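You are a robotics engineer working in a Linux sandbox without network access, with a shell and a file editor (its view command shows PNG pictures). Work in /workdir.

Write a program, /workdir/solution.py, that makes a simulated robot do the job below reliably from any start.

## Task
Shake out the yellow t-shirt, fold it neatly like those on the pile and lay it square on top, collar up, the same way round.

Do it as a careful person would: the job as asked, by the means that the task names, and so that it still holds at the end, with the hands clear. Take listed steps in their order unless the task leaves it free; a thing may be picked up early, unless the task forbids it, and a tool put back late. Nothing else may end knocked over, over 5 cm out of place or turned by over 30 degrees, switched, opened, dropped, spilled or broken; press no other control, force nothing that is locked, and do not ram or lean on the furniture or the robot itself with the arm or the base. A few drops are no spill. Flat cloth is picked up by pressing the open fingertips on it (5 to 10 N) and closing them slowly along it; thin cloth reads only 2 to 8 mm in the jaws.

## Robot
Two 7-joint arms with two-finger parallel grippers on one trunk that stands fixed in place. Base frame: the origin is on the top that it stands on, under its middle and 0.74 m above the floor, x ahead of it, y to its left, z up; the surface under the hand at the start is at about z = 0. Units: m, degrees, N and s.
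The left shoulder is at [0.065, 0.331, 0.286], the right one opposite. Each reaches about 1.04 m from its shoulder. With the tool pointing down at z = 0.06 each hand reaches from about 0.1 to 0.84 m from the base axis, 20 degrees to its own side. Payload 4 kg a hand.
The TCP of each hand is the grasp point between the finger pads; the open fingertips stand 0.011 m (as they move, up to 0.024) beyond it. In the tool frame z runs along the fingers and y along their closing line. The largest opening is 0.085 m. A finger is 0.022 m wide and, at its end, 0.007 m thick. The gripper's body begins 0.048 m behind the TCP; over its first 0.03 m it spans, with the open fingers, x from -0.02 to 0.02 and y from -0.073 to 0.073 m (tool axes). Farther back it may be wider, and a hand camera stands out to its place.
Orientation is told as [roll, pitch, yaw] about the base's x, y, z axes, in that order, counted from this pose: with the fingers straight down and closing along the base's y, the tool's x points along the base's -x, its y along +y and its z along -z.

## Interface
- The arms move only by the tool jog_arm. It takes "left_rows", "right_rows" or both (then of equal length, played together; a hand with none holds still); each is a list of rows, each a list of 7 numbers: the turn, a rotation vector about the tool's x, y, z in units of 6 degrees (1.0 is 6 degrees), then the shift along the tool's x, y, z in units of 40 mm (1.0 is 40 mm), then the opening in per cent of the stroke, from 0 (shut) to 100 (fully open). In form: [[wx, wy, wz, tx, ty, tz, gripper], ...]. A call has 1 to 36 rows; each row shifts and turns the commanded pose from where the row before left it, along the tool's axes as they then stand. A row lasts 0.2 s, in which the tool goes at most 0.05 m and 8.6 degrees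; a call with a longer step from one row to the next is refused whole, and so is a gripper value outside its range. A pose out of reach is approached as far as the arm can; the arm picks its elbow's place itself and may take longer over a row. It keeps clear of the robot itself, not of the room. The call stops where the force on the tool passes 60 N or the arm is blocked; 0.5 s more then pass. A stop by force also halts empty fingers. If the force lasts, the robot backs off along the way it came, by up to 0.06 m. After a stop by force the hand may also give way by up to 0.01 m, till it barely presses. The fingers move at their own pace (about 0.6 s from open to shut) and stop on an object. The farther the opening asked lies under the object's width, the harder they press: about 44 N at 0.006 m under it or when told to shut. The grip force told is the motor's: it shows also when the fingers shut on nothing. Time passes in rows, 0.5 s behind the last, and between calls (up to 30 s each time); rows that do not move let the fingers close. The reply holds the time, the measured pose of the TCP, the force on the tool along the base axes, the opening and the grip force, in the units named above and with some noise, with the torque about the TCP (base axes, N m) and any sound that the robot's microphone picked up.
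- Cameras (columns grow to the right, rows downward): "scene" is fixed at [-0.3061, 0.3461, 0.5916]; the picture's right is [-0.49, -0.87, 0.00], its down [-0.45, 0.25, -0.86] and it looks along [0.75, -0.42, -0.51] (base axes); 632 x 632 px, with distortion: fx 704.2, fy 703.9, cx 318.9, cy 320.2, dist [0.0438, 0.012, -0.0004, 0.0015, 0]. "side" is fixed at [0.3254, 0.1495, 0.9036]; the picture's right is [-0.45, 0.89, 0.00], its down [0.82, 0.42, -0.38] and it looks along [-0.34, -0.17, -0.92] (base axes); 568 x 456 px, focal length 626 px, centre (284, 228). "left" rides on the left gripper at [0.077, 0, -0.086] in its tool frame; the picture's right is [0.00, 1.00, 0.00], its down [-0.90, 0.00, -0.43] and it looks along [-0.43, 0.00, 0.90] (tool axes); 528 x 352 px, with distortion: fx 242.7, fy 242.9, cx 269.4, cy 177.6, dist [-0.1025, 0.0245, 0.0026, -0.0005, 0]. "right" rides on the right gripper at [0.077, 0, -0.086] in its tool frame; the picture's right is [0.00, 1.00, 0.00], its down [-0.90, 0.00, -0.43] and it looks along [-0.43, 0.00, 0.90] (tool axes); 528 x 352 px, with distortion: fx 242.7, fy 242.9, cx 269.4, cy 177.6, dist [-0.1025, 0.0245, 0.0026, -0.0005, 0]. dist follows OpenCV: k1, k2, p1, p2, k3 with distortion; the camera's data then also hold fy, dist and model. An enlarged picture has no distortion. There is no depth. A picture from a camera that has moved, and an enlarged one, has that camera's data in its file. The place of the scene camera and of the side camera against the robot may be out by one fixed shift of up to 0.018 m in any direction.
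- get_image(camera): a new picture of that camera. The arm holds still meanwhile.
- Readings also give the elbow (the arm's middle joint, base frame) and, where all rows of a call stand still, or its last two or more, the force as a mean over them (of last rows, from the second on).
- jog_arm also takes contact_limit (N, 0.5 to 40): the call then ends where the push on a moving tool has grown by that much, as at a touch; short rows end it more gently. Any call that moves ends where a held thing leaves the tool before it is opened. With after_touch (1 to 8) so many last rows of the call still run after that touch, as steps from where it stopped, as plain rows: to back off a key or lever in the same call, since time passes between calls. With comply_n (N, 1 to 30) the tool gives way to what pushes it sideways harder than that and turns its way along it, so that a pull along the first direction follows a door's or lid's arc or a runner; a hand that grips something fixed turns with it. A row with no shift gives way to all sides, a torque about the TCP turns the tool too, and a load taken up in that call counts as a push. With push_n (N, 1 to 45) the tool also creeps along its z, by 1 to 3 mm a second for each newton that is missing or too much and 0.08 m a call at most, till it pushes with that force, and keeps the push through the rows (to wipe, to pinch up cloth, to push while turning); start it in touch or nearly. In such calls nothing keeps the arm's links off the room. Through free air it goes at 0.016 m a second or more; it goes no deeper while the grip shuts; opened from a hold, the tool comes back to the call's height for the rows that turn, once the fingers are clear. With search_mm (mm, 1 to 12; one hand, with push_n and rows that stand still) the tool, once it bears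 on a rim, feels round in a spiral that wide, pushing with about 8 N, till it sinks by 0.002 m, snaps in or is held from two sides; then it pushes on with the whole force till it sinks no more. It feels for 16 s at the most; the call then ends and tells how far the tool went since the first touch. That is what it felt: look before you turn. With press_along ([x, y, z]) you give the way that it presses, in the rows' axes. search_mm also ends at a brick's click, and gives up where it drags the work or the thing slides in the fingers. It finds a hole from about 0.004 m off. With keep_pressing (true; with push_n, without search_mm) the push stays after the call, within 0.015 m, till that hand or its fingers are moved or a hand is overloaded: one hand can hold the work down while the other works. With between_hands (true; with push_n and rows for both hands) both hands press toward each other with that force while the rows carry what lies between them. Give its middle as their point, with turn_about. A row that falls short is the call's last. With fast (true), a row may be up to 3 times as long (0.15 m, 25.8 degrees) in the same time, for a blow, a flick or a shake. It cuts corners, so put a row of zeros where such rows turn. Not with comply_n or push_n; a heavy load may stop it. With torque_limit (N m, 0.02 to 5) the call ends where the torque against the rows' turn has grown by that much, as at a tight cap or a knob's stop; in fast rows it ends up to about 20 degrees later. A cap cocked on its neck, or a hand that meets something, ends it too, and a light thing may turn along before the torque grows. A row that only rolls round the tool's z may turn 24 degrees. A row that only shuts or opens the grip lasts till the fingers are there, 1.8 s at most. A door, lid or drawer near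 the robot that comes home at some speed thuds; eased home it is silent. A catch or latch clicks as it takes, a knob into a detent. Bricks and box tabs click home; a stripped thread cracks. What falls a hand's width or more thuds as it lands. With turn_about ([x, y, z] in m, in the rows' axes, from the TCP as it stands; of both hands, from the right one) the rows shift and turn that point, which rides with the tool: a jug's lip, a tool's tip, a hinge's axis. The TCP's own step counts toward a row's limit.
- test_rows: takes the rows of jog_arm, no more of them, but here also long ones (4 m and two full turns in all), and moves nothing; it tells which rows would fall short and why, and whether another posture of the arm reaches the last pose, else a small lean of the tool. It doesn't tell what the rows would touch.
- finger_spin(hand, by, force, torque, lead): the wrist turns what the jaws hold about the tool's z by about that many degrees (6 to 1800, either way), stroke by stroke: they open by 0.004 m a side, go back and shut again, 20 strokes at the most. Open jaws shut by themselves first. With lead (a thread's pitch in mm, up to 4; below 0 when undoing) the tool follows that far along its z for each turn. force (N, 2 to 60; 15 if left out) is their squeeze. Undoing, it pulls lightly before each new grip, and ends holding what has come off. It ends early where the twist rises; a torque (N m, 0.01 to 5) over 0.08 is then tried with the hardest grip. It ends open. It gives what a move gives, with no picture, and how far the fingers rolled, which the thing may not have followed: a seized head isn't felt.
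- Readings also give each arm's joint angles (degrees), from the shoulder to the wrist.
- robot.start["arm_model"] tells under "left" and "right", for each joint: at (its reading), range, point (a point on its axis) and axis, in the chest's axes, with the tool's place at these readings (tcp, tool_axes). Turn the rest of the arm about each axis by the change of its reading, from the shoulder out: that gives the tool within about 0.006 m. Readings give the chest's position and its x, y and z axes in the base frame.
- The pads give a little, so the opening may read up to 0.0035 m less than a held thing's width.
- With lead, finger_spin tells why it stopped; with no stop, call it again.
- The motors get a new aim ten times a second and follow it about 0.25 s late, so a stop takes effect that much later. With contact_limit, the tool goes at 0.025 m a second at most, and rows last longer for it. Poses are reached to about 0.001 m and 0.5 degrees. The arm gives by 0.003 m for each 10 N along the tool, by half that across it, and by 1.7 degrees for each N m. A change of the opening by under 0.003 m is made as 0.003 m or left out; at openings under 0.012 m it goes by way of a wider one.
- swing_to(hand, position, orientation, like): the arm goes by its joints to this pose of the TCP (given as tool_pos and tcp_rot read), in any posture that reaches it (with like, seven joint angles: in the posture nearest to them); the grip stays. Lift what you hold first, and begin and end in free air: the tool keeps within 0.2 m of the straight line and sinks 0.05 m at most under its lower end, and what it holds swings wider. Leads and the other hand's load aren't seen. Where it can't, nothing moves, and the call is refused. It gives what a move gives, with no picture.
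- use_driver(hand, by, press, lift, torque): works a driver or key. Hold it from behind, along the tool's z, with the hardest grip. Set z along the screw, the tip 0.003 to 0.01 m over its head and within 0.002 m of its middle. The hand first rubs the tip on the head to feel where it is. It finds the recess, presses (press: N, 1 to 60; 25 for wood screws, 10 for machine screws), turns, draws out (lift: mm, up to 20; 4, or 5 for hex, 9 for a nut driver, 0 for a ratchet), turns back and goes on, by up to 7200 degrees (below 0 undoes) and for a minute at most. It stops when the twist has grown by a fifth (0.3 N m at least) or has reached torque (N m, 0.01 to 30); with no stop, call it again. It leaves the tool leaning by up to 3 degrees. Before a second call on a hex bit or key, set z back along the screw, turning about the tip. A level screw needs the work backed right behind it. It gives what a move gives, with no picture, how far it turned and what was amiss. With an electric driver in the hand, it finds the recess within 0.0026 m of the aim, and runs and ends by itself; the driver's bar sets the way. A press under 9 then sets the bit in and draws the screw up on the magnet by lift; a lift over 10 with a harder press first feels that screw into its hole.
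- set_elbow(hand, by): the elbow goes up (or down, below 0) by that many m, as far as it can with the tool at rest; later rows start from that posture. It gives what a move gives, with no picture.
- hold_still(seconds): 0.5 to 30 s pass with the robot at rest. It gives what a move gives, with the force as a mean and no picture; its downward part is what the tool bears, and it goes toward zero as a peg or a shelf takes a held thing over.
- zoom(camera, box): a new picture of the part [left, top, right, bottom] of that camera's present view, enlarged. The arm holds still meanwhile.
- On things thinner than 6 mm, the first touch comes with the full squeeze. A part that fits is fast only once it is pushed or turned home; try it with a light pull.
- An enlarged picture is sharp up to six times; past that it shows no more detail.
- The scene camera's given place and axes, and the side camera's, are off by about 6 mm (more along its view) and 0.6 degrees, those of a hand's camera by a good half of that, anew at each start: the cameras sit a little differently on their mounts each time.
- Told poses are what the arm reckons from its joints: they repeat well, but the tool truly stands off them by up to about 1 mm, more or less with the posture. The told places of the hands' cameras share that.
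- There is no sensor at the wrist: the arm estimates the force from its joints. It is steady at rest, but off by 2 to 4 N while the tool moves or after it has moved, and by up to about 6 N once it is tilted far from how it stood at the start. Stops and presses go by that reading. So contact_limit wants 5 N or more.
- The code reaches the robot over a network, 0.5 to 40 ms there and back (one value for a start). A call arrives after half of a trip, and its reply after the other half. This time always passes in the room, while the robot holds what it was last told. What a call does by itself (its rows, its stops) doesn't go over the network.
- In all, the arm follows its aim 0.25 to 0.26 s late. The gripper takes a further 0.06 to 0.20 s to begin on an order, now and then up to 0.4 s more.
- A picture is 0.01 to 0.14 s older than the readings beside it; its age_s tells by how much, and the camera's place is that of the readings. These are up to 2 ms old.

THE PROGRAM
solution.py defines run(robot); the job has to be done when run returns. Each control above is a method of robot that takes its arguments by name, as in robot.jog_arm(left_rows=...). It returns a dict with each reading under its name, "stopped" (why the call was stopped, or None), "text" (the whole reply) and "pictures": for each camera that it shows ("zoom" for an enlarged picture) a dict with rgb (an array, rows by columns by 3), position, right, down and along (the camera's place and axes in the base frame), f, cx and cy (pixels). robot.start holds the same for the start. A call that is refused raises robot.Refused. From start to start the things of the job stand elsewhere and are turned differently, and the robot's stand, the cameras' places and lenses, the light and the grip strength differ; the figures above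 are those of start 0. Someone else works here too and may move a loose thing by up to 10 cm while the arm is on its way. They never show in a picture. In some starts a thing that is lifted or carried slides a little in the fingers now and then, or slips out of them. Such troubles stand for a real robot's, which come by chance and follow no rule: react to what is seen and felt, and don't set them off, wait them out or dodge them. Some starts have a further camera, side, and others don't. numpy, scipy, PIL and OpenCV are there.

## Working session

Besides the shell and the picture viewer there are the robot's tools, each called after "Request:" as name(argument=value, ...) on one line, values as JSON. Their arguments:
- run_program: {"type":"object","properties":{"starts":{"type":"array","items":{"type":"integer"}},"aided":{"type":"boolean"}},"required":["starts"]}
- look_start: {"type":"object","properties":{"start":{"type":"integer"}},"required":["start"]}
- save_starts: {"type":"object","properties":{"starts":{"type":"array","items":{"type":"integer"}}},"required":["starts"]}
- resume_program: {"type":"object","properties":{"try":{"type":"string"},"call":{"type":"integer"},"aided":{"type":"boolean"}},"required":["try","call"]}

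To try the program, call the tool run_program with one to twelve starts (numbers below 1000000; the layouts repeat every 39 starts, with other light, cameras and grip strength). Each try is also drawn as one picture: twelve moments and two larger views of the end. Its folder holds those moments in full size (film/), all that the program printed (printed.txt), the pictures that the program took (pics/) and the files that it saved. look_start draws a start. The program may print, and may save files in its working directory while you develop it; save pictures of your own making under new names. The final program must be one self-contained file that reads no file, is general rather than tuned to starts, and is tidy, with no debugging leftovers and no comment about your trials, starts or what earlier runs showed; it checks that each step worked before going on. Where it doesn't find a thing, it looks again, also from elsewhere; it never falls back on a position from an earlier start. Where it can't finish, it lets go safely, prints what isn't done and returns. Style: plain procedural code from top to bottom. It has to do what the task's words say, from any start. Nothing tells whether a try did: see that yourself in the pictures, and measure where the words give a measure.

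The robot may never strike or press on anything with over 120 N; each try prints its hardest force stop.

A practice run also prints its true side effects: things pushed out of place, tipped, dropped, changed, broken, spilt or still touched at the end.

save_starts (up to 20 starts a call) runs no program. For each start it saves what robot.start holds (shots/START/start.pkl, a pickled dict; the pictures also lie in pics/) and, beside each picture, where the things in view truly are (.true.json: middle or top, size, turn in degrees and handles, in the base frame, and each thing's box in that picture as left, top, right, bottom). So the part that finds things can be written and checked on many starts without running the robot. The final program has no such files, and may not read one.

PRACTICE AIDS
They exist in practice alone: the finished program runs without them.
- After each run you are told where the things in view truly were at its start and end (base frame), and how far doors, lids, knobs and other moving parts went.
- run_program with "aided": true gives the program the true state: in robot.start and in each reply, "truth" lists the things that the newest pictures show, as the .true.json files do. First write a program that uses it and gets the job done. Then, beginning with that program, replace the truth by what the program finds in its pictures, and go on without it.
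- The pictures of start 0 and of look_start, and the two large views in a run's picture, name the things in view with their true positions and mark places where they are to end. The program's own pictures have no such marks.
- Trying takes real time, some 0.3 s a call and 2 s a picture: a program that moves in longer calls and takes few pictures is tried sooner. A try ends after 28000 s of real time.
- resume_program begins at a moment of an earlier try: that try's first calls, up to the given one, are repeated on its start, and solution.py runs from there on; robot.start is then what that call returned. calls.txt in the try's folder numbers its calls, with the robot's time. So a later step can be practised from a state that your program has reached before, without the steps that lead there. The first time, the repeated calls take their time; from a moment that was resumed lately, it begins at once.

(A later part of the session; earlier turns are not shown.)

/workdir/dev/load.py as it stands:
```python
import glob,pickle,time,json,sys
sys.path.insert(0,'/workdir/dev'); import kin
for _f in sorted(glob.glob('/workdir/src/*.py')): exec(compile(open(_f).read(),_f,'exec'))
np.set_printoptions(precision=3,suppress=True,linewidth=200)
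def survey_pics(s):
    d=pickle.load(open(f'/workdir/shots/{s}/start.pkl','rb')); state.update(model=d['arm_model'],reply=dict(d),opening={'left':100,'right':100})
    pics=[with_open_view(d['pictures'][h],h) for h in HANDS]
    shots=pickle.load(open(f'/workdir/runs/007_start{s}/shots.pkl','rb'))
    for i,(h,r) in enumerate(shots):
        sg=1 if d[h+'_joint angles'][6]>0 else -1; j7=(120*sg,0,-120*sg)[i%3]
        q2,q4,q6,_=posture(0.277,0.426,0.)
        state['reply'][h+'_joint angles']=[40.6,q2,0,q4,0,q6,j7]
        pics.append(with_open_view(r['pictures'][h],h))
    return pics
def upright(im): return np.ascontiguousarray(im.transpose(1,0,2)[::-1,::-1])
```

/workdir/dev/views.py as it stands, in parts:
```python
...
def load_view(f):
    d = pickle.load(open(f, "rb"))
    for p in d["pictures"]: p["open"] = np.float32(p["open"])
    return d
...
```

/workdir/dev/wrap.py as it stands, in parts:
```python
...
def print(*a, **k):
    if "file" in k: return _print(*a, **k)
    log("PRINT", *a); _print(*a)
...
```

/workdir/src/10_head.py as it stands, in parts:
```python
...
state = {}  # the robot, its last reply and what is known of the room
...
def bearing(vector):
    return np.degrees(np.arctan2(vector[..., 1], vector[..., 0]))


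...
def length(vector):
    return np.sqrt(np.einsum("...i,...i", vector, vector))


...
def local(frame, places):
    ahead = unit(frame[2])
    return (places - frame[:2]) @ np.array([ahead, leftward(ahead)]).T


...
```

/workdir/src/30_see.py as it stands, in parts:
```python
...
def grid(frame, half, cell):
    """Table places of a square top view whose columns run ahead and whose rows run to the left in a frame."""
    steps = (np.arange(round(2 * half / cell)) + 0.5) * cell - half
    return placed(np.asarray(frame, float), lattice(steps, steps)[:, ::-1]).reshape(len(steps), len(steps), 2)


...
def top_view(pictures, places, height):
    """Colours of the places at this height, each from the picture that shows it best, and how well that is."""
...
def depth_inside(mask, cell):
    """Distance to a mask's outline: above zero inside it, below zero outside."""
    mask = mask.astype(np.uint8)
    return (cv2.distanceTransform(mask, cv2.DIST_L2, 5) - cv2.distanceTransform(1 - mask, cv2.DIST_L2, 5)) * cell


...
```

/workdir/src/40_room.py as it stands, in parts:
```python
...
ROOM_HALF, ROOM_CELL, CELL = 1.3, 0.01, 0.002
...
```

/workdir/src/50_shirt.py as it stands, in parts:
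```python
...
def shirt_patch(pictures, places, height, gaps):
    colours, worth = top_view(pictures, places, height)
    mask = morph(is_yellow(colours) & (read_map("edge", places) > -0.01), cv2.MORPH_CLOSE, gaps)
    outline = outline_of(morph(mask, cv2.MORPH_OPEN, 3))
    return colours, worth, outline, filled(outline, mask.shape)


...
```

Request:
run_program(starts=[22,8,19,4,0,12,3,9,27,23,30,17], aided=true)

```text
start 22: the program ran to its end; ended at 85 s after 37 calls; force stops 0; side effects: none; picture: runs/012_start22/film.png
truly, at the start (base frame, m): yellow t-shirt middle [0.393, 0.069, 0.03], its own corners (two of the hem, then the upper outer ends) [[0.322, 0.109, 0.002], [0.374, 0.044, 0.005], [0.359, -0.01, 0.001], [0.361, 0.17, 0.001]], the middle of its top edge [0.482, 0.021, 0.009], 18% lying open; folded red t-shirt middle [0.297, -0.42, 0.052], turned -90.0 degrees; folded cream t-shirt middle [0.308, -0.421, 0.031], turned -89.0 degrees; folded green t-shirt middle [0.3, -0.417, 0.01], turned -91.0 degrees
truly, at the end (base frame, m): yellow t-shirt middle [0.393, 0.069, 0.03], its own corners (two of the hem, then the upper outer ends) [[0.322, 0.109, 0.002], [0.374, 0.044, 0.005], [0.359, -0.01, 0.001], [0.361, 0.17, 0.001]], the middle of its top edge [0.482, 0.021, 0.009], 18% lying open; folded red t-shirt middle [0.297, -0.42, 0.052], turned -90.0 degrees; folded cream t-shirt middle [0.308, -0.421, 0.031], turned -89.0 degrees; folded green t-shirt middle [0.3, -0.417, 0.01], turned -91.0 degrees

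start 8: the program ran to its end; ended at 80 s after 37 calls; force stops 0; side effects: none; picture: runs/012_start8/film.png
truly, at the start (base frame, m): yellow t-shirt middle [0.394, 0.146, 0.03], its own corners (two of the hem, then the upper outer ends) [[0.322, 0.181, 0.002], [0.378, 0.12, 0.005], [0.366, 0.064, 0.001], [0.358, 0.244, 0.001]], the middle of its top edge [0.487, 0.102, 0.009], 18% lying open; folded red t-shirt middle [0.297, -0.32, 0.052], turned -90.0 degrees
truly, at the end (base frame, m): yellow t-shirt middle [0.394, 0.146, 0.03], its own corners (two of the hem, then the upper outer ends) [[0.322, 0.181, 0.002], [0.378, 0.12, 0.005], [0.366, 0.064, 0.001], [0.358, 0.244, 0.001]], the middle of its top edge [0.487, 0.102, 0.009], 18% lying open; folded red t-shirt middle [0.297, -0.32, 0.052], turned -90.0 degrees; folded cream t-shirt middle [0.308, -0.321, 0.031], turned -89.0 degrees; folded green t-shirt middle [0.3, -0.318, 0.01], turned -91.0 degrees

start 19: the program ran to its end; ended at 85 s after 37 calls; force stops 0; side effects: none; picture: runs/012_start19/film.png
truly, at the start (base frame, m): yellow t-shirt middle [0.366, 0.17, 0.03], its own corners (two of the hem, then the upper outer ends) [[0.286, 0.179, 0.002], [0.358, 0.139, 0.005], [0.366, 0.083, 0.001], [0.298, 0.25, 0.001]], the middle of its top edge [0.467, 0.159, 0.009], 18% lying open; folded red t-shirt middle [0.297, -0.27, 0.052], turned -90.0 degrees; folded cream t-shirt middle [0.308, -0.271, 0.031], turned -89.0 degrees; folded green t-shirt middle [0.3, -0.268, 0.01], turned -91.0 degrees
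truly, at the end (base frame, m): yellow t-shirt middle [0.366, 0.17, 0.03], its own corners (two of the hem, then the upper outer ends) [[0.286, 0.179, 0.002], [0.358, 0.139, 0.005], [0.366, 0.083, 0.001], [0.298, 0.25, 0.001]], the middle of its top edge [0.467, 0.159, 0.009], 18% lying open; folded red t-shirt middle [0.297, -0.27, 0.052], turned -90.0 degrees; folded cream t-shirt middle [0.308, -0.271, 0.031], turned -89.0 degrees; folded green t-shirt middle [0.3, -0.268, 0.01], turned -91.0 degrees

start 4: the program ran to its end; ended at 85 s after 37 calls; force stops 0; side effects: none; picture: runs/012_start4/film.png
truly, at the start (base frame, m): yellow t-shirt middle [0.378, 0.223, 0.03], its own corners (two of the hem, then the upper outer ends) [[0.312, 0.269, 0.002], [0.357, 0.2, 0.005], [0.337, 0.147, 0.001], [0.356, 0.326, 0.001]], the middle of its top edge [0.462, 0.166, 0.009], 17% lying open; folded red t-shirt middle [0.347, -0.27, 0.052], turned -90.0 degrees; folded cream t-shirt middle [0.358, -0.271, 0.031], turned -89.0 degrees; folded green t-shirt middle [0.35, -0.268, 0.01], turned -91.0 degrees
truly, at the end (base frame, m): yellow t-shirt middle [0.378, 0.223, 0.03], its own corners (two of the hem, then the upper outer ends) [[0.312, 0.269, 0.002], [0.357, 0.2, 0.005], [0.337, 0.147, 0.001], [0.356, 0.326, 0.001]], the middle of its top edge [0.462, 0.166, 0.009], 17% lying open; folded red t-shirt middle [0.347, -0.27, 0.052], turned -90.0 degrees; folded cream t-shirt middle [0.358, -0.271, 0.031], turned -89.0 degrees; folded green t-shirt middle [0.35, -0.268, 0.01], turned -91.0 degrees

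start 0: the program ran to its end; ended at 80 s after 37 calls; force stops 0; side effects: none; picture: runs/012_start0/film.png
truly, at the start (base frame, m): yellow t-shirt middle [0.197, 0.039, 0.03], its own corners (two of the hem, then the upper outer ends) [[0.125, 0.004, 0.002], [0.208, 0.01, 0.005], [0.244, -0.034, 0.001], [0.097, 0.071, 0.001]], the middle of its top edge [0.288, 0.085, 0.009], 18% lying open; folded red t-shirt middle [0.472, -0.264, 0.052], turned -45.0 degrees; folded cream t-shirt middle [0.48, -0.256, 0.031], turned -44.0 degrees; folded green t-shirt middle [0.472, -0.26, 0.01], turned -46.0 degrees
truly, at the end (base frame, m): yellow t-shirt middle [0.197, 0.039, 0.03], its own corners (two of the hem, then the upper outer ends) [[0.125, 0.004, 0.002], [0.208, 0.01, 0.005], [0.244, -0.034, 0.001], [0.097, 0.071, 0.001]], the middle of its top edge [0.288, 0.085, 0.009], 18% lying open; folded red t-shirt middle [0.472, -0.264, 0.052], turned -45.0 degrees; folded cream t-shirt middle [0.48, -0.256, 0.031], turned -44.0 degrees; folded green t-shirt middle [0.472, -0.26, 0.01], turned -46.0 degrees

start 12: the program ran to its end; ended at 84 s after 37 calls; force stops 0; side effects: none; picture: runs/012_start12/film.png
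truly, at the start (base frame, m): yellow t-shirt middle [0.105, 0.184, 0.03], its own corners (two of the hem, then the upper outer ends) [[0.041, 0.135, 0.002], [0.121, 0.157, 0.005], [0.165, 0.122, 0.001], [0.001, 0.195, 0.001]], the middle of its top edge [0.185, 0.247, 0.009], 18% lying open; folded red t-shirt middle [0.436, -0.158, 0.052], turned -45.0 degrees; folded cream t-shirt middle [0.445, -0.15, 0.031], turned -44.0 degrees; folded green t-shirt middle [0.436, -0.154, 0.01], turned -46.0 degrees
truly, at the end (base frame, m): yellow t-shirt middle [0.105, 0.184, 0.03], its own corners (two of the hem, then the upper outer ends) [[0.041, 0.135, 0.002], [0.121, 0.157, 0.005], [0.165, 0.122, 0.001], [0.001, 0.195, 0.001]], the middle of its top edge [0.185, 0.247, 0.009], 18% lying open; folded red t-shirt middle [0.436, -0.158, 0.052], turned -45.0 degrees; folded cream t-shirt middle [0.445, -0.15, 0.031], turned -44.0 degrees; folded green t-shirt middle [0.436, -0.154, 0.01], turned -46.0 degrees

start 3: the program ran to its end; ended at 95 s after 42 calls; force stops 0; side effects: none; picture: runs/012_start3/film.png
truly, at the start (base frame, m): yellow t-shirt middle [0.251, 0.087, 0.03], its own corners (two of the hem, then the upper outer ends) [[0.194, 0.145, 0.002], [0.226, 0.068, 0.005], [0.196, 0.02, 0.001], [0.249, 0.192, 0.001]], the middle of its top edge [0.323, 0.015, 0.009], 17% lying open; short white candle middle [0.782, 0.725, 0.063], turned -135.0 degrees
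truly, at the end (base frame, m): yellow t-shirt middle [0.251, 0.087, 0.03], its own corners (two of the hem, then the upper outer ends) [[0.194, 0.145, 0.002], [0.226, 0.068, 0.005], [0.196, 0.02, 0.001], [0.249, 0.192, 0.001]], the middle of its top edge [0.323, 0.015, 0.009], 17% lying open; folded red t-shirt middle [-0.123, -0.189, 0.052], turned -135.0 degrees; folded cream t-shirt middle [-0.115, -0.197, 0.031], turned -134.0 degrees; folded green t-shirt middle [-0.119, -0.189, 0.01], turned -136.0 degrees

start 9: the program ran to its end; ended at 82 s after 29 calls; force stops 0; side effects: none; picture: runs/012_start9/film.png
truly, at the start (base frame, m): yellow t-shirt middle [0.263, -0.144, 0.03], its own corners (two of the hem, then the upper outer ends) [[0.23, -0.071, 0.002], [0.234, -0.154, 0.005], [0.19, -0.189, 0.001], [0.297, -0.045, 0.001]], the middle of its top edge [0.307, -0.236, 0.009], 18% lying open
truly, at the end (base frame, m): yellow t-shirt middle [0.263, -0.144, 0.03], its own corners (two of the hem, then the upper outer ends) [[0.23, -0.071, 0.002], [0.234, -0.154, 0.005], [0.19, -0.189, 0.001], [0.297, -0.045, 0.001]], the middle of its top edge [0.307, -0.236, 0.009], 18% lying open
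CRASH Trouble('the left hand did not get to its place')

start 27: the program ran to its end; ended at 39 s after 13 calls; force stops 0; side effects: none; picture: runs/012_start27/film.png
truly, at the start (base frame, m): yellow t-shirt middle [0.263, -0.068, 0.03], its own corners (two of the hem, then the upper outer ends) [[0.251, 0.011, 0.002], [0.232, -0.069, 0.005], [0.18, -0.091, 0.001], [0.323, 0.018, 0.001]], the middle of its top edge [0.28, -0.169, 0.009], 17% lying open
truly, at the end (base frame, m): yellow t-shirt middle [0.263, -0.068, 0.03], its own corners (two of the hem, then the upper outer ends) [[0.251, 0.011, 0.002], [0.232, -0.069, 0.005], [0.18, -0.091, 0.001], [0.323, 0.018, 0.001]], the middle of its top edge [0.28, -0.169, 0.009], 17% lying open
CRASH Trouble('the arm was stopped: stopped in row 5 (right hand): the arm was blocked (upper arm on something outside); the commanded pose is now the measured one')

start 23: the program ran to its end; ended at 101 s after 43 calls; force stops 0; side effects: none; picture: runs/012_start23/film.png
truly, at the start (base frame, m): yellow t-shirt middle [0.501, 0.077, 0.03], its own corners (two of the hem, then the upper outer ends) [[0.51, -0.003, 0.002], [0.532, 0.077, 0.005], [0.585, 0.097, 0.001], [0.438, -0.007, 0.001]], the middle of its top edge [0.488, 0.178, 0.009], 18% lying open
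truly, at the end (base frame, m): yellow t-shirt middle [0.501, 0.077, 0.03], its own corners (two of the hem, then the upper outer ends) [[0.51, -0.003, 0.002], [0.532, 0.077, 0.005], [0.585, 0.097, 0.001], [0.438, -0.007, 0.001]], the middle of its top edge [0.488, 0.178, 0.009], 18% lying open; folded red t-shirt middle [0.92, 0.047, 0.052], turned 0.0 degrees; folded cream t-shirt middle [0.921, 0.058, 0.031], turned 1.0 degrees; folded green t-shirt middle [0.917, 0.049, 0.01], turned -1.0 degrees

start 30: the program ran to its end; ended at 90 s after 37 calls; force stops 0; side effects: none; picture: runs/012_start30/film.png
truly, at the start (base frame, m): yellow t-shirt middle [0.362, 0.081, 0.03], its own corners (two of the hem, then the upper outer ends) [[0.316, 0.015, 0.002], [0.385, 0.06, 0.005], [0.438, 0.039, 0.001], [0.259, 0.06, 0.001]], the middle of its top edge [0.42, 0.165, 0.009], 17% lying open
truly, at the end (base frame, m): yellow t-shirt middle [0.362, 0.081, 0.03], its own corners (two of the hem, then the upper outer ends) [[0.316, 0.015, 0.002], [0.385, 0.06, 0.005], [0.438, 0.039, 0.001], [0.259, 0.06, 0.001]], the middle of its top edge [0.42, 0.165, 0.009], 17% lying open; folded red t-shirt middle [0.82, 0.047, 0.052], turned 0.0 degrees; folded cream t-shirt middle [0.821, 0.058, 0.031], turned 1.0 degrees; folded green t-shirt middle [0.817, 0.049, 0.01], turned -1.0 degrees

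start 17: the program ran to its end; ended at 82 s after 37 calls; force stops 0; side effects: none; picture: runs/012_start17/film.png
truly, at the start (base frame, m): yellow t-shirt middle [0.291, -0.123, 0.03], its own corners (two of the hem, then the upper outer ends) [[0.211, -0.132, 0.002], [0.291, -0.154, 0.005], [0.31, -0.207, 0.001], [0.207, -0.059, 0.001]], the middle of its top edge [0.392, -0.11, 0.009], 18% lying open; folded red t-shirt middle [0.542, -0.405, 0.052], turned -45.0 degrees; folded cream t-shirt middle [0.551, -0.397, 0.031], turned -44.0 degrees; folded green t-shirt middle [0.542, -0.401, 0.01], turned -46.0 degrees
truly, at the end (base frame, m): yellow t-shirt middle [0.291, -0.123, 0.03], its own corners (two of the hem, then the upper outer ends) [[0.211, -0.132, 0.002], [0.291, -0.154, 0.005], [0.31, -0.207, 0.001], [0.207, -0.059, 0.001]], the middle of its top edge [0.392, -0.11, 0.009], 18% lying open; folded red t-shirt middle [0.542, -0.405, 0.052], turned -45.0 degrees; folded cream t-shirt middle [0.551, -0.397, 0.031], turned -44.0 degrees; folded green t-shirt middle [0.542, -0.401, 0.01], turned -46.0 degrees
```

```bash
cd /workdir; cut -c1-330 runs/012_start22/log.txt | sed -n 7,60p; for s in 8 19 4 0 12 3 9 27 23 30 17; do echo "== $s"; grep "TEXT\|trouble\|STOPPED\|plan\|pile\|CRASH" runs/012_start$s/log.txt | cut -c1-420 | head -8; done
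```

```text
   38   31 #14 marks [0.052 0.014 0.016 0.019]
   38   31 #14 pile {'frame': array([ 0.3  , -0.423,  0.   ]), 'size': array([0.236, 0.206]), 'height': np.float64(0.04600000000000001)} {'name': 'folded red t-shirt', 'centre': [0.297, -0.42, 0.052], 'size': [0.215, 0.244, 0.021], 'yaw': -90.0, 'tilt': 0, 'foot_top_z': [0.041, 0.062]}
   41   33 #15 start l[  0.387   0.1     0.3   265.   ] F[-0.6, -0.6, -0.5] w0.0/25 e0.00 [  36.   13.    1.   89.   -0.   79. -119.]
   48   37 #16 rolled slowly l[ 0.387  0.1    0.299 24.8  ] F[-0.3, 0.0, 0.5] w0.0/25 e0.06 [  8.  16. -35.  88.   9.  79. 111.]
   49   37 #17 set_elbow l[ 0.387  0.1    0.3   24.9  ] F[-0.4, -0.4, 0.4] w0.0/24 e0.06 [  8.  16. -35.  88.   9.  79. 111.] ht_joint angles: [19.4, -9.9, 33.4, 91.0, 5.6, 97.5, -43.3]
right_elbow: [-0.002, -0.3591, 0.701]
chest position: [-0.0001, 0.0, 0.2858]
chest axes: [[1.0, 0.0, 0.0], [0.0, 1.0, 0.0], [0.0, 0.0, 1.0]]
   52   40 #18 pure roll l[  0.387   0.1     0.3   259.5  ] F[-0.2, -1.7, 0.4] w0.0/25 e0.24 [ 90.  38.  98.  91. -38.  94. -72.]
   58   43 #19 moved+rolled l[ 0.308 -0.102  0.2   59.7  ] F[-0.1, -0.4, 0.2] w0.0/25 e0.08 [ 82.  32.  37.  83. -20.  71.  77.]
   59   44 #20 set_elbow l[ 0.308 -0.102  0.2   59.8  ] F[-0.5, -0.3, -0.8] w0.0/25 e0.07 [ 78.  31.  31.  83. -17.  70.  74.]
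   62   46 #21 moved l[  0.357   0.277   0.299 109.8  ] F[-0.1, -1.0, 0.0] w0.0/25 e0.01 [ 61.  -2.  50. 105.   2.  77.  59.]
   63   46 #22 set_elbow l[  0.357   0.276   0.299 109.8  ] F[-0.2, -0.9, -0.2] w0.0/25 e0.01 [ 61.  -2.  50. 105.   2.  77.  59.]
   63   49 #22 plan [   0.445    0.285 -120.   ] 0.18486575560371632 [0.01 0.01 0.01 0.01 0.01 0.01 0.01 0.01 0.01 0.01 0.01 0.01 0.01]
   63   49 #22 
 [[   0.17   -0.03    0.      3.      0.    150.      0.31   -0.11    0.      0.      0.   -210.  ]
 [   0.18   -0.01    0.08    3.     -3.    150.      0.32   -0.09    0.08    0.      0.   -210.  ]
 [   0.22    0.05    0.18    3.     -3.    150.      0.36   -0.03    0.18    0.      0.   -210.  ]
 [   0.2    -0.04    0.28    3.     -3.    135.      0.32   -0.15    0.28    0.      0.   -225.  ]
 [   0.19   -0.14    0.28    0.     -3.    120.      0.27   -0.28    0.28   -3.      3.   -240.  ]
 [   0.19   -0.24    0.28   -6.     -6.    105.      0.23   -0.39    0.28   -3.      3.   -255.  ]
 [   0.18   -0.34    0.28  -24.     -6.     90.      0.18   -0.5     0.28    0.      0.   -270.  ]
 [   0.18   -0.34    0.24  -27.     -6.     90.      0.18   -0.5     0.24    0.      0.   -270.  ]
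 [   0.25   -0.34    0.23  -12.     -6.     90.      0.25   -0.5     0.23    0.      0.   -270.  ]
 [   0.3    -0.34    0.2    -3.     -3.     90.      0.3    -0.5     0.2     0.      0.   -270.  ]
 [   0.34   -0.34    0.15    0.      0.     90.      0.34   -0.5     0.15    0.      0.   -270.  ]
 [   0.37   -0.34    0.07    0.      0.     90.      0.37   -0.5     0.07    0.      0.   -270.  ]
 [   0.4    -0.34    0.07    0.      0.     90.      0.4    -0.5     0.07    0.      0.   -270.  ]]
   73   57 #26 3 l[  0.204  -0.04    0.289 135.492] F[-0.3, -1.9, -0.3] w0.0/25 e0.02 r[   0.317   -0.154    0.289 -224.8  ] F[0.7, -1.9, 0.3] w0.0/25 e0.00 [np.float64(0.002), np.float64(0.001)] [ 91.  10.  26.  96.  -3.  72. -21.] [ 48.   1.  14. 105.  -0.  75. -78.]
   74   59 #27 4 l[  0.193  -0.137   0.289 119.675] F[0.2, 0.3, 0.1] w0.0/26 e0.04 r[   0.273   -0.275    0.288 -240.171] F[1.8, 0.6, 1.5] w0.0/26 e0.04 [np.float64(0.001), np.float64(0.001)] [ 88.  23.  23.  78. -10.  79.  -5.] [ 38. -12.  23. 115.   1.  78. -76.]
   75   60 #28 5 l[  0.187  -0.238   0.291 105.002] F[-0.6, -0.4, 0.1] w0.0/25 e0.03 r[   0.228   -0.392    0.289 -255.031] F[0.6, -1.6, 0.7] w0.0/25 e0.12 [np.float64(0.002), np.float64(0.0)] [ 81.  35.  17.  58. -18.  85.   9.] [ 31. -21.  36. 118.   9.  82. -74.]
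   76   62 #29 6 l[ 0.182 -0.343  0.29  90.091] F[-0.6, -1.0, -0.3] w0.0/25 e0.00 r[   0.182   -0.504    0.289 -270.   ] F[1.0, 0.3, 1.9] w0.0/25 e0.20 [np.float64(0.001), np.float64(0.0)] [ 69.  53.   6.  28. -31.  95.  21.] [ 22. -28.  47. 117.  20.  83. -71.]
   78   63 #30 7 l[ 0.182 -0.344  0.248 89.854] F[-0.9, -0.7, 0.6] w0.0/25 e0.00 r[   0.182   -0.504    0.25  -270.   ] F[1.5, -1.4, 2.0] w0.0/26 e0.19 [np.float64(0.001), np.float64(0.001)] [ 67.  58.   5.  26. -32.  97.  22.] [ 23. -27.  51. 124.  22.  75. -71.]
   79   66 #33 8 l[ 0.245 -0.343  0.239 90.11 ] F[-1.2, -2.0, 0.7] w0.0/25 e0.01 r[   0.245   -0.504    0.238 -270.   ] F[1.3, -1.0, 0.4] w0.0/26 e0.11 [np.float64(0.001), np.float64(0.001)] [ 71.  54.  11.  31. -24.  89.  25.] [ 34. -15.  64. 121.  15.  67. -67.]
   81   67 #34 9 l[ 0.301 -0.343  0.204 89.728] F[-0.6, -1.6, 0.9] w0.0/26 e0.02 r[   0.301   -0.503    0.206 -270.   ] F[-0.2, -1.1, 1.0] w0.0/25 e0.06 [np.float64(0.002), np.float64(0.001)] [ 72.  57.  15.  30. -18.  86.  26.] [ 34.   8.  79. 120. -10.  59. -40.]
   82   68 #35 10 l[ 0.341 -0.344  0.157 90.041] F[-0.8, -0.8, -0.7] w0.0/25 e0.01 r[   0.342   -0.503    0.156 -270.   ] F[0.3, -0.4, 1.1] w0.0/26 e0.12 [np.float64(0.001), np.float64(0.0)] [ 70.  64.  17.  24. -15.  87.  26.] [ 20.  21.  67. 120. -24.  54. -29.]
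   84   69 #36 11 l[ 0.366 -0.343  0.079 90.081] F[-0.5, -1.2, 0.3] w0.0/25 e0.01 r[   0.367   -0.503    0.08  -269.9  ] F[0.2, -1.0, 1.3] w0.0/25 e0.14 [np.float64(0.001), np.float64(0.001)] [ 68.  70.  16.  23. -15.  83.  28.] [ 10.  32.  56. 123. -39.  45. -19.]
   85   70 #37 12 l[ 0.402 -0.344  0.086 90.027] F[0.5, -0.3, 0.4] w0.0/25 e0.02 r[   0.401   -0.503    0.084 -270.   ] F[1.4, 0.1, 1.5] w0.0/25 e0.15 [np.float64(0.002), np.float64(0.0)] [ 66.  70.  19.  23. -19.  80.  31.] [ 11.  35.  55. 116. -39.  49. -24.]
   85   70 #37 END
== 8
   36   34 #14 pile {'frame': array([ 0.299, -0.322,  0.   ]), 'size': array([0.23, 0.21]), 'height': np.float64(0.06400000000000002)} {'name': 'folded red t-shirt', 'centre': [0.297, -0.32, 0.052], 'size': [0.215, 0.244, 0.021], 'yaw': -90.0, 'tilt': 0, 'foot_top_z': [0.041, 0.062]}
   60   54 #22 plan [   0.445    0.265 -120.   ] 0.19589097426684526 [0.01 0.01 0.01 0.01 0.01 0.01 0.01 0.02 0.01 0.01 0.01 0.01 0.01]
== 19
   35   34 #14 pile {'frame': array([ 0.301, -0.27 ,  1.102]), 'size': array([0.23 , 0.213]), 'height': np.float64(0.06400000000000002)} {'name': 'folded red t-shirt', 'centre': [0.297, -0.27, 0.052], 'size': [0.215, 0.244, 0.021], 'yaw': -90.0, 'tilt': 0, 'foot_top_z': [0.041, 0.062]}
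   65   64 #22 plan [   0.465    0.365 -110.   ] 0.21232276829118393 [0.01 0.01 0.01 0.01 0.01 0.01 0.01 0.01 0.01 0.01 0.01 0.01 0.01]
== 4
   34   33 #14 pile {'frame': array([ 0.344, -0.272,  0.   ]), 'size': array([0.232, 0.208]), 'height': np.float64(0.05800000000000002)} {'name': 'folded red t-shirt', 'centre': [0.347, -0.27, 0.052], 'size': [0.215, 0.244, 0.021], 'yaw': -90.0, 'tilt': 0, 'foot_top_z': [0.041, 0.062]}
   62   52 #22 plan [   0.625    0.205 -180.   ] 0.453744220844448 [0.06 0.04 0.01 0.   0.   0.02 0.05 0.05 0.03 0.01 0.   0.   0.  ]
== 0
   34   26 #14 pile {'frame': array([ 0.471, -0.268, 45.659]), 'size': array([0.233, 0.216]), 'height': np.float64(0.05200000000000001)} {'name': 'folded red t-shirt', 'centre': [0.472, -0.264, 0.052], 'size': [0.215, 0.244, 0.021], 'yaw': -45.0, 'tilt': 0, 'foot_top_z': [0.041, 0.062]}
   57   46 #22 plan [  0.165   0.245 -60.   ] 0.41845167941796174 [0.02 0.01 0.01 0.01 0.01 0.01 0.01 0.01 0.01 0.01 0.01 0.01 0.01]
== 12
   34   28 #14 pile {'frame': array([ 0.436, -0.16 , 45.   ]), 'size': array([0.229, 0.209]), 'height': np.float64(0.05200000000000001)} {'name': 'folded red t-shirt', 'centre': [0.436, -0.158, 0.052], 'size': [0.215, 0.244, 0.021], 'yaw': -45.0, 'tilt': 0, 'foot_top_z': [0.041, 0.062]}
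   59   47 #22 plan [ -0.075   0.285 -10.   ] 0.846106332587854 [0.01 0.01 0.01 0.01 0.01 0.01 0.01 0.01 0.01 0.01 0.01 0.01 0.01]
   80   68 #37 STOPPED jog_arm stopped in row 3 (left hand): the arm was blocked (arm near the other arm); the commanded pose is now the measured one [([0.518, -0.1607, 0.0925], [0.3, 0.5, 1.3]), ([0.4311, -0.0528, 0.1109], [-0.1, 1.1, -1.0])]
   84   68 #37 trouble the arm was stopped: stopped in row 3 (left hand): the arm was blocked (arm near the other arm); the commanded pose is now the measured one
== 3
   38   37 #18 pile {'frame': array([ -0.111,  -0.199, -45.   ]), 'size': array([0.233, 0.205]), 'height': np.float64(0.07300000000000001)} {'name': 'folded red t-shirt', 'centre': [-0.123, -0.189, 0.052], 'size': [0.215, 0.244, 0.021], 'yaw': -135.0, 'tilt': 0, 'foot_top_z': [0.041, 0.062]}
   68   62 #26 plan [  0.585   0.085 140.   ] 0.6713170573993981 [0.03 0.03 0.05 0.   0.01 0.02 0.13 0.18 0.03 0.01 0.01 0.01 0.01]
   86   78 #33 TEXT jog_arm right hand out of reach, approached as far as the arm can: row 2 (row 2: the arm would meet the robot's body; short by 0.036 m and 3.0 degrees) | left joints allow a turn about the tool's z of: [300.0, -60.0] | right joints allow a turn about the tool's z of: [40.0, 0.0] l[0.0649, 0.0936, 0.3394] q[56.8, -9.4, -17.9, 108.9, -10.2, 82.4, -119.5] r[-0.0169, -0.0062, 0.3402] q[71.9, -5.3, -24
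   87   78 #33 trouble the left hand did not get to its place
   87   80 #34 TEXT jog_arm right hand out of reach, approached as far as the arm can: row 1 (row 1: the arm would meet the robot's body; short by 0.041 m and 1.0 degrees) | left joints allow a turn about the tool's z of: [300.0, -50.0] | right joints allow a turn about the tool's z of: [40.0, 0.0] l[0.0379, 0.0708, 0.3395] q[58.5, -3.7, -21.3, 105.0, -12.1, 83.7, -124.2] r[-0.0165, -0.0058, 0.3403] q[71.8, -5.3, -24
   88   80 #34 trouble the left hand did not get to its place
   88   81 #35 TEXT jog_arm right hand out of reach, approached as far as the arm can: row 1 (row 1: the arm would meet the robot's body; short by 0.042 m and 1.0 degrees) | left joints allow a turn about the tool's z of: [300.0, -40.0] | right joints allow a turn about the tool's z of: [40.0, 0.0] l[0.0251, 0.0561, 0.3362] q[56.8, -3.3, -21.5, 106.2, -16.5, 80.8, -123.0] r[-0.0199, -0.0108, 0.3381] q[72.2, -7.4, -26
   89   81 #35 trouble the left hand did not get to its place
== 9
   46   36 #19 pile {'frame': array([ -0.163,  -0.44 , -47.291]), 'size': array([0.228, 0.207]), 'height': np.float64(0.06700000000000002)} {'name': 'folded red t-shirt', 'centre': [-0.158, -0.436, 0.052], 'size': [0.215, 0.244, 0.021], 'yaw': -135.0, 'tilt': 0, 'foot_top_z': [0.041, 0.062]}
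   70   55 #27 plan [   0.505    0.005 -150.   ] 0.6311334682105761 [0.02 0.01 0.01 0.07 0.1  0.01 0.09 0.04 0.01 0.01 0.01 0.01 0.01]
   78   67 #29 TEXT jog_arm left hand out of reach, approached as far as the arm can: row 8 (row 8: the arm would meet the other arm; short by 0.022 m and 3.0 degrees) | left joints allow a turn about the tool's z of: [200.0, -170.0] | right joints allow a turn about the tool's z of: [60.0, -250.0] l[0.2407, -0.0012, 0.2439] q[69.9, 11.1, 9.3, 106.6, -0.9, 59.3, -12.0] r[0.2674, -0.2266, 0.2382] q[-82.9, -33.3, -69.7
   82   67 #29 CRASH Traceback (most recent call last):
== 27
   36   30 #13 STOPPED jog_arm stopped in row 5 (right hand): the arm was blocked (upper arm on something outside); the commanded pose is now the measured one [([0.2538, 0.2222, 0.3445], [-0.9, -0.7, -1.0]), ([0.2535, -0.2096, 0.3411], [0.0, -1.1, 0.2])]
   39   30 #13 CRASH Traceback (most recent call last):
    pictures = survey(); map_table(pictures); find_pile(pictures)
  File "solution.py", line 690, in find_pile
== 23
   46   40 #20 pile {'frame': array([ 0.925,  0.049, 90.   ]), 'size': array([0.238, 0.212]), 'height': np.float64(0.049000000000000016)} {'name': 'folded red t-shirt', 'centre': [0.92, 0.047, 0.052], 'size': [0.215, 0.244, 0.021], 'yaw': 0.0, 'tilt': 0, 'foot_top_z': [0.041, 0.062]}
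   73   61 #28 plan [ 0.305 -0.095 30.   ] 0.16018413605546283 [0.01 0.01 0.01 0.01 0.01 0.01 0.01 0.01 0.01 0.01 0.01 0.01 0.01]
== 30
   37   33 #14 pile {'frame': array([ 0.823,  0.052, 90.   ]), 'size': array([0.228, 0.208]), 'height': np.float64(0.05800000000000002)} {'name': 'folded red t-shirt', 'centre': [0.82, 0.047, 0.052], 'size': [0.215, 0.244, 0.021], 'yaw': 0.0, 'tilt': 0, 'foot_top_z': [0.041, 0.062]}
   64   57 #22 plan [ 0.225 -0.035 30.   ] 0.15833996204703943 [0.01 0.01 0.01 0.01 0.01 0.01 0.01 0.01 0.01 0.01 0.01 0.01 0.01]
== 17
   38   35 #14 pile {'frame': array([ 0.544, -0.405, 45.   ]), 'size': array([0.233, 0.209]), 'height': np.float64(0.04600000000000001)} {'name': 'folded red t-shirt', 'centre': [0.542, -0.405, 0.052], 'size': [0.215, 0.244, 0.021], 'yaw': -45.0, 'tilt': 0, 'foot_top_z': [0.041, 0.062]}
   62   52 #22 plan [   0.525    0.005 -150.   ] 0.18486764427958635 [0.02 0.01 0.01 0.01 0.01 0.   0.   0.   0.   0.   0.   0.   0.  ]
```

```bash
cd /workdir && cat > dev/o5.py <<'EOF'
exec(open("dev/views.py").read().split("if __name__")[0])
rows=[]
for s,n in ((11,4),(11,5),(5,5),(16,4),(24,4),(17,11),(10,10),(2,4)):
    d=load_view(f"runs/011_start{s}/view{n:02d}.pkl"); h=np.array(d["truth"]["yellow t-shirt"]["own_corners"])[:2,:2]
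    fr=np.r_[h.mean(0),bearing(h[0]-h[1])]; places=grid(fr,0.22,0.001)[130:310]
    a=top_view(d["pictures"],places,0.004)[0]
    zs=[dict(z,open=np.float32(cv2.distanceTransform(np.pad(np.ones(z["rgb"].shape[:2],np.uint8),1),cv2.DIST_L2,3)[1:-1,1:-1])) for z in d["zooms"]]
    b=top_view(zs,places,0.004)[0] if zs else a*0
    print(s,n,[(z["rgb"].shape,round(z["f"])) for z in zs])
    rows.append(np.hstack([a,b]))
im=np.vstack([np.hstack(rows[i:i+2]) for i in range(0,8,2)])
cv2.imwrite("v/a.png",im[...,::-1])
EOF
python3 dev/o5.py
```

```text
11 4 [((354, 528, 3), 428), ((354, 528, 3), 584)]
11 5 [((354, 528, 3), 346), ((354, 528, 3), 364), ((354, 528, 3), 620), ((354, 528, 3), 415)]
5 5 [((354, 528, 3), 426), ((354, 528, 3), 501)]
16 4 [((354, 528, 3), 556), ((354, 528, 3), 431), ((354, 528, 3), 540)]
24 4 [((354, 528, 3), 523), ((354, 528, 3), 413)]
17 11 [((354, 528, 3), 412), ((354, 528, 3), 449), ((354, 528, 3), 406), ((354, 528, 3), 385)]
10 10 [((354, 528, 3), 468), ((354, 528, 3), 449), ((354, 528, 3), 468)]
2 4 [((354, 528, 3), 439), ((354, 528, 3), 555), ((354, 528, 3), 382)]
```

View /workdir/v/a.png

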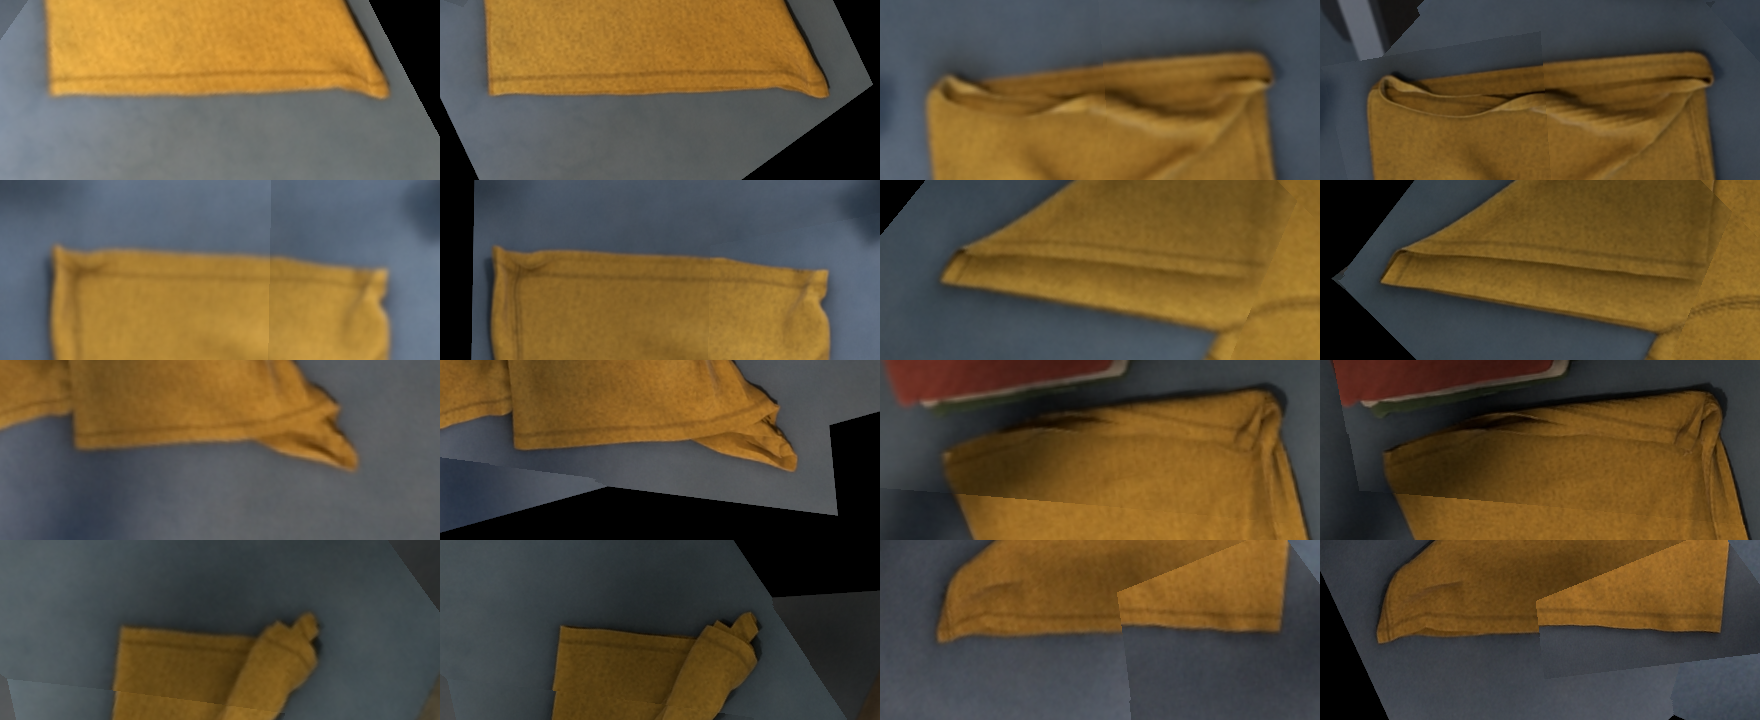

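```bash
cd /workdir && cat >> dev/views.py <<'EOF'
def make_view(d):
    state.update({k: v for k, v in d["room"].items()}); state["pile"] = d["pile"]
    places = grid([*d["middle"], 0], 0.45, CELL)
    colours, _, outline, mask = shirt_patch(d["pictures"], places, d["height"], 7)
    return {"pictures": d["pictures"], "places": places, "colours": colours, "mask": mask, "height": d["height"],
            "outline": places[outline[:, 1], outline[:, 0]], "depth": depth_inside(mask, CELL)}
EOF
python3 - <<'EOF'
s=open('/workdir/dev/views.py').read()
a=s.index('if __name__'); b=s.index('def make_view')
open('/workdir/dev/views.py','w').write(s[:a]+s[b:]+s[a:b])
EOF
cat > dev/o6.py <<'EOF'
exec(open("dev/views.py").read().split("if __name__")[0])
im=np.full((760,900,3),255,np.uint8); px=lambda p:np.int32(np.c_[450-p[:,1]*1400,720-p[:,0]*1400])
for g in np.arange(-0.3,0.51,0.05):
    cv2.polylines(im,[px(np.array([[g,-.3],[g,.3]])),px(np.array([[0,g],[.5,g]]))],False,(220,220,220),1)
for (s,n),col in zip(((22,9),(16,6),(2,6),(8,5),(22,8),(16,5)),((255,0,0),(0,160,0),(0,0,255),(0,0,0),(200,0,200),(0,180,180))):
    d=load_view(f"runs/011_start{s}/view{n:02d}.pkl"); t=d["truth"]["yellow t-shirt"]; h=np.array(t["own_corners"])[:2,:2]; v=make_view(d)
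    fr=np.r_[h.mean(0),bearing(np.array(t["neck"][:2])-h.mean(0))]; o=local(fr,v["outline"])
    print(s,n,length(h[0]-h[1]).round(3),length(np.array(t["neck"][:2])-h.mean(0)).round(3),local(fr,np.array(t["own_corners"])[:,:2]).round(3).tolist())
    cv2.polylines(im,[px(o)],True,col,1)
cv2.imwrite("v/a.png",im[...,::-1])
EOF
python3 dev/o6.py
```

```text
22 9 0.333 0.471 [[0.0, -0.166], [-0.0, 0.166], [0.389, 0.177], [0.376, -0.155]]
16 6 0.346 0.478 [[0.006, -0.173], [-0.006, 0.173], [0.365, 0.164], [0.354, -0.183]]
2 6 0.328 0.467 [[-0.002, -0.164], [0.002, 0.164], [0.383, 0.17], [0.399, -0.144]]
8 5 0.329 0.442 [[-0.002, -0.164], [0.002, 0.164], [0.339, 0.26], [0.354, -0.156]]
22 8 0.305 0.456 [[0.009, 0.152], [-0.009, -0.152], [0.342, -0.189], [0.379, 0.13]]
16 5 0.339 0.421 [[0.031, -0.167], [-0.031, 0.167], [0.36, 0.271], [0.271, -0.04]]
```

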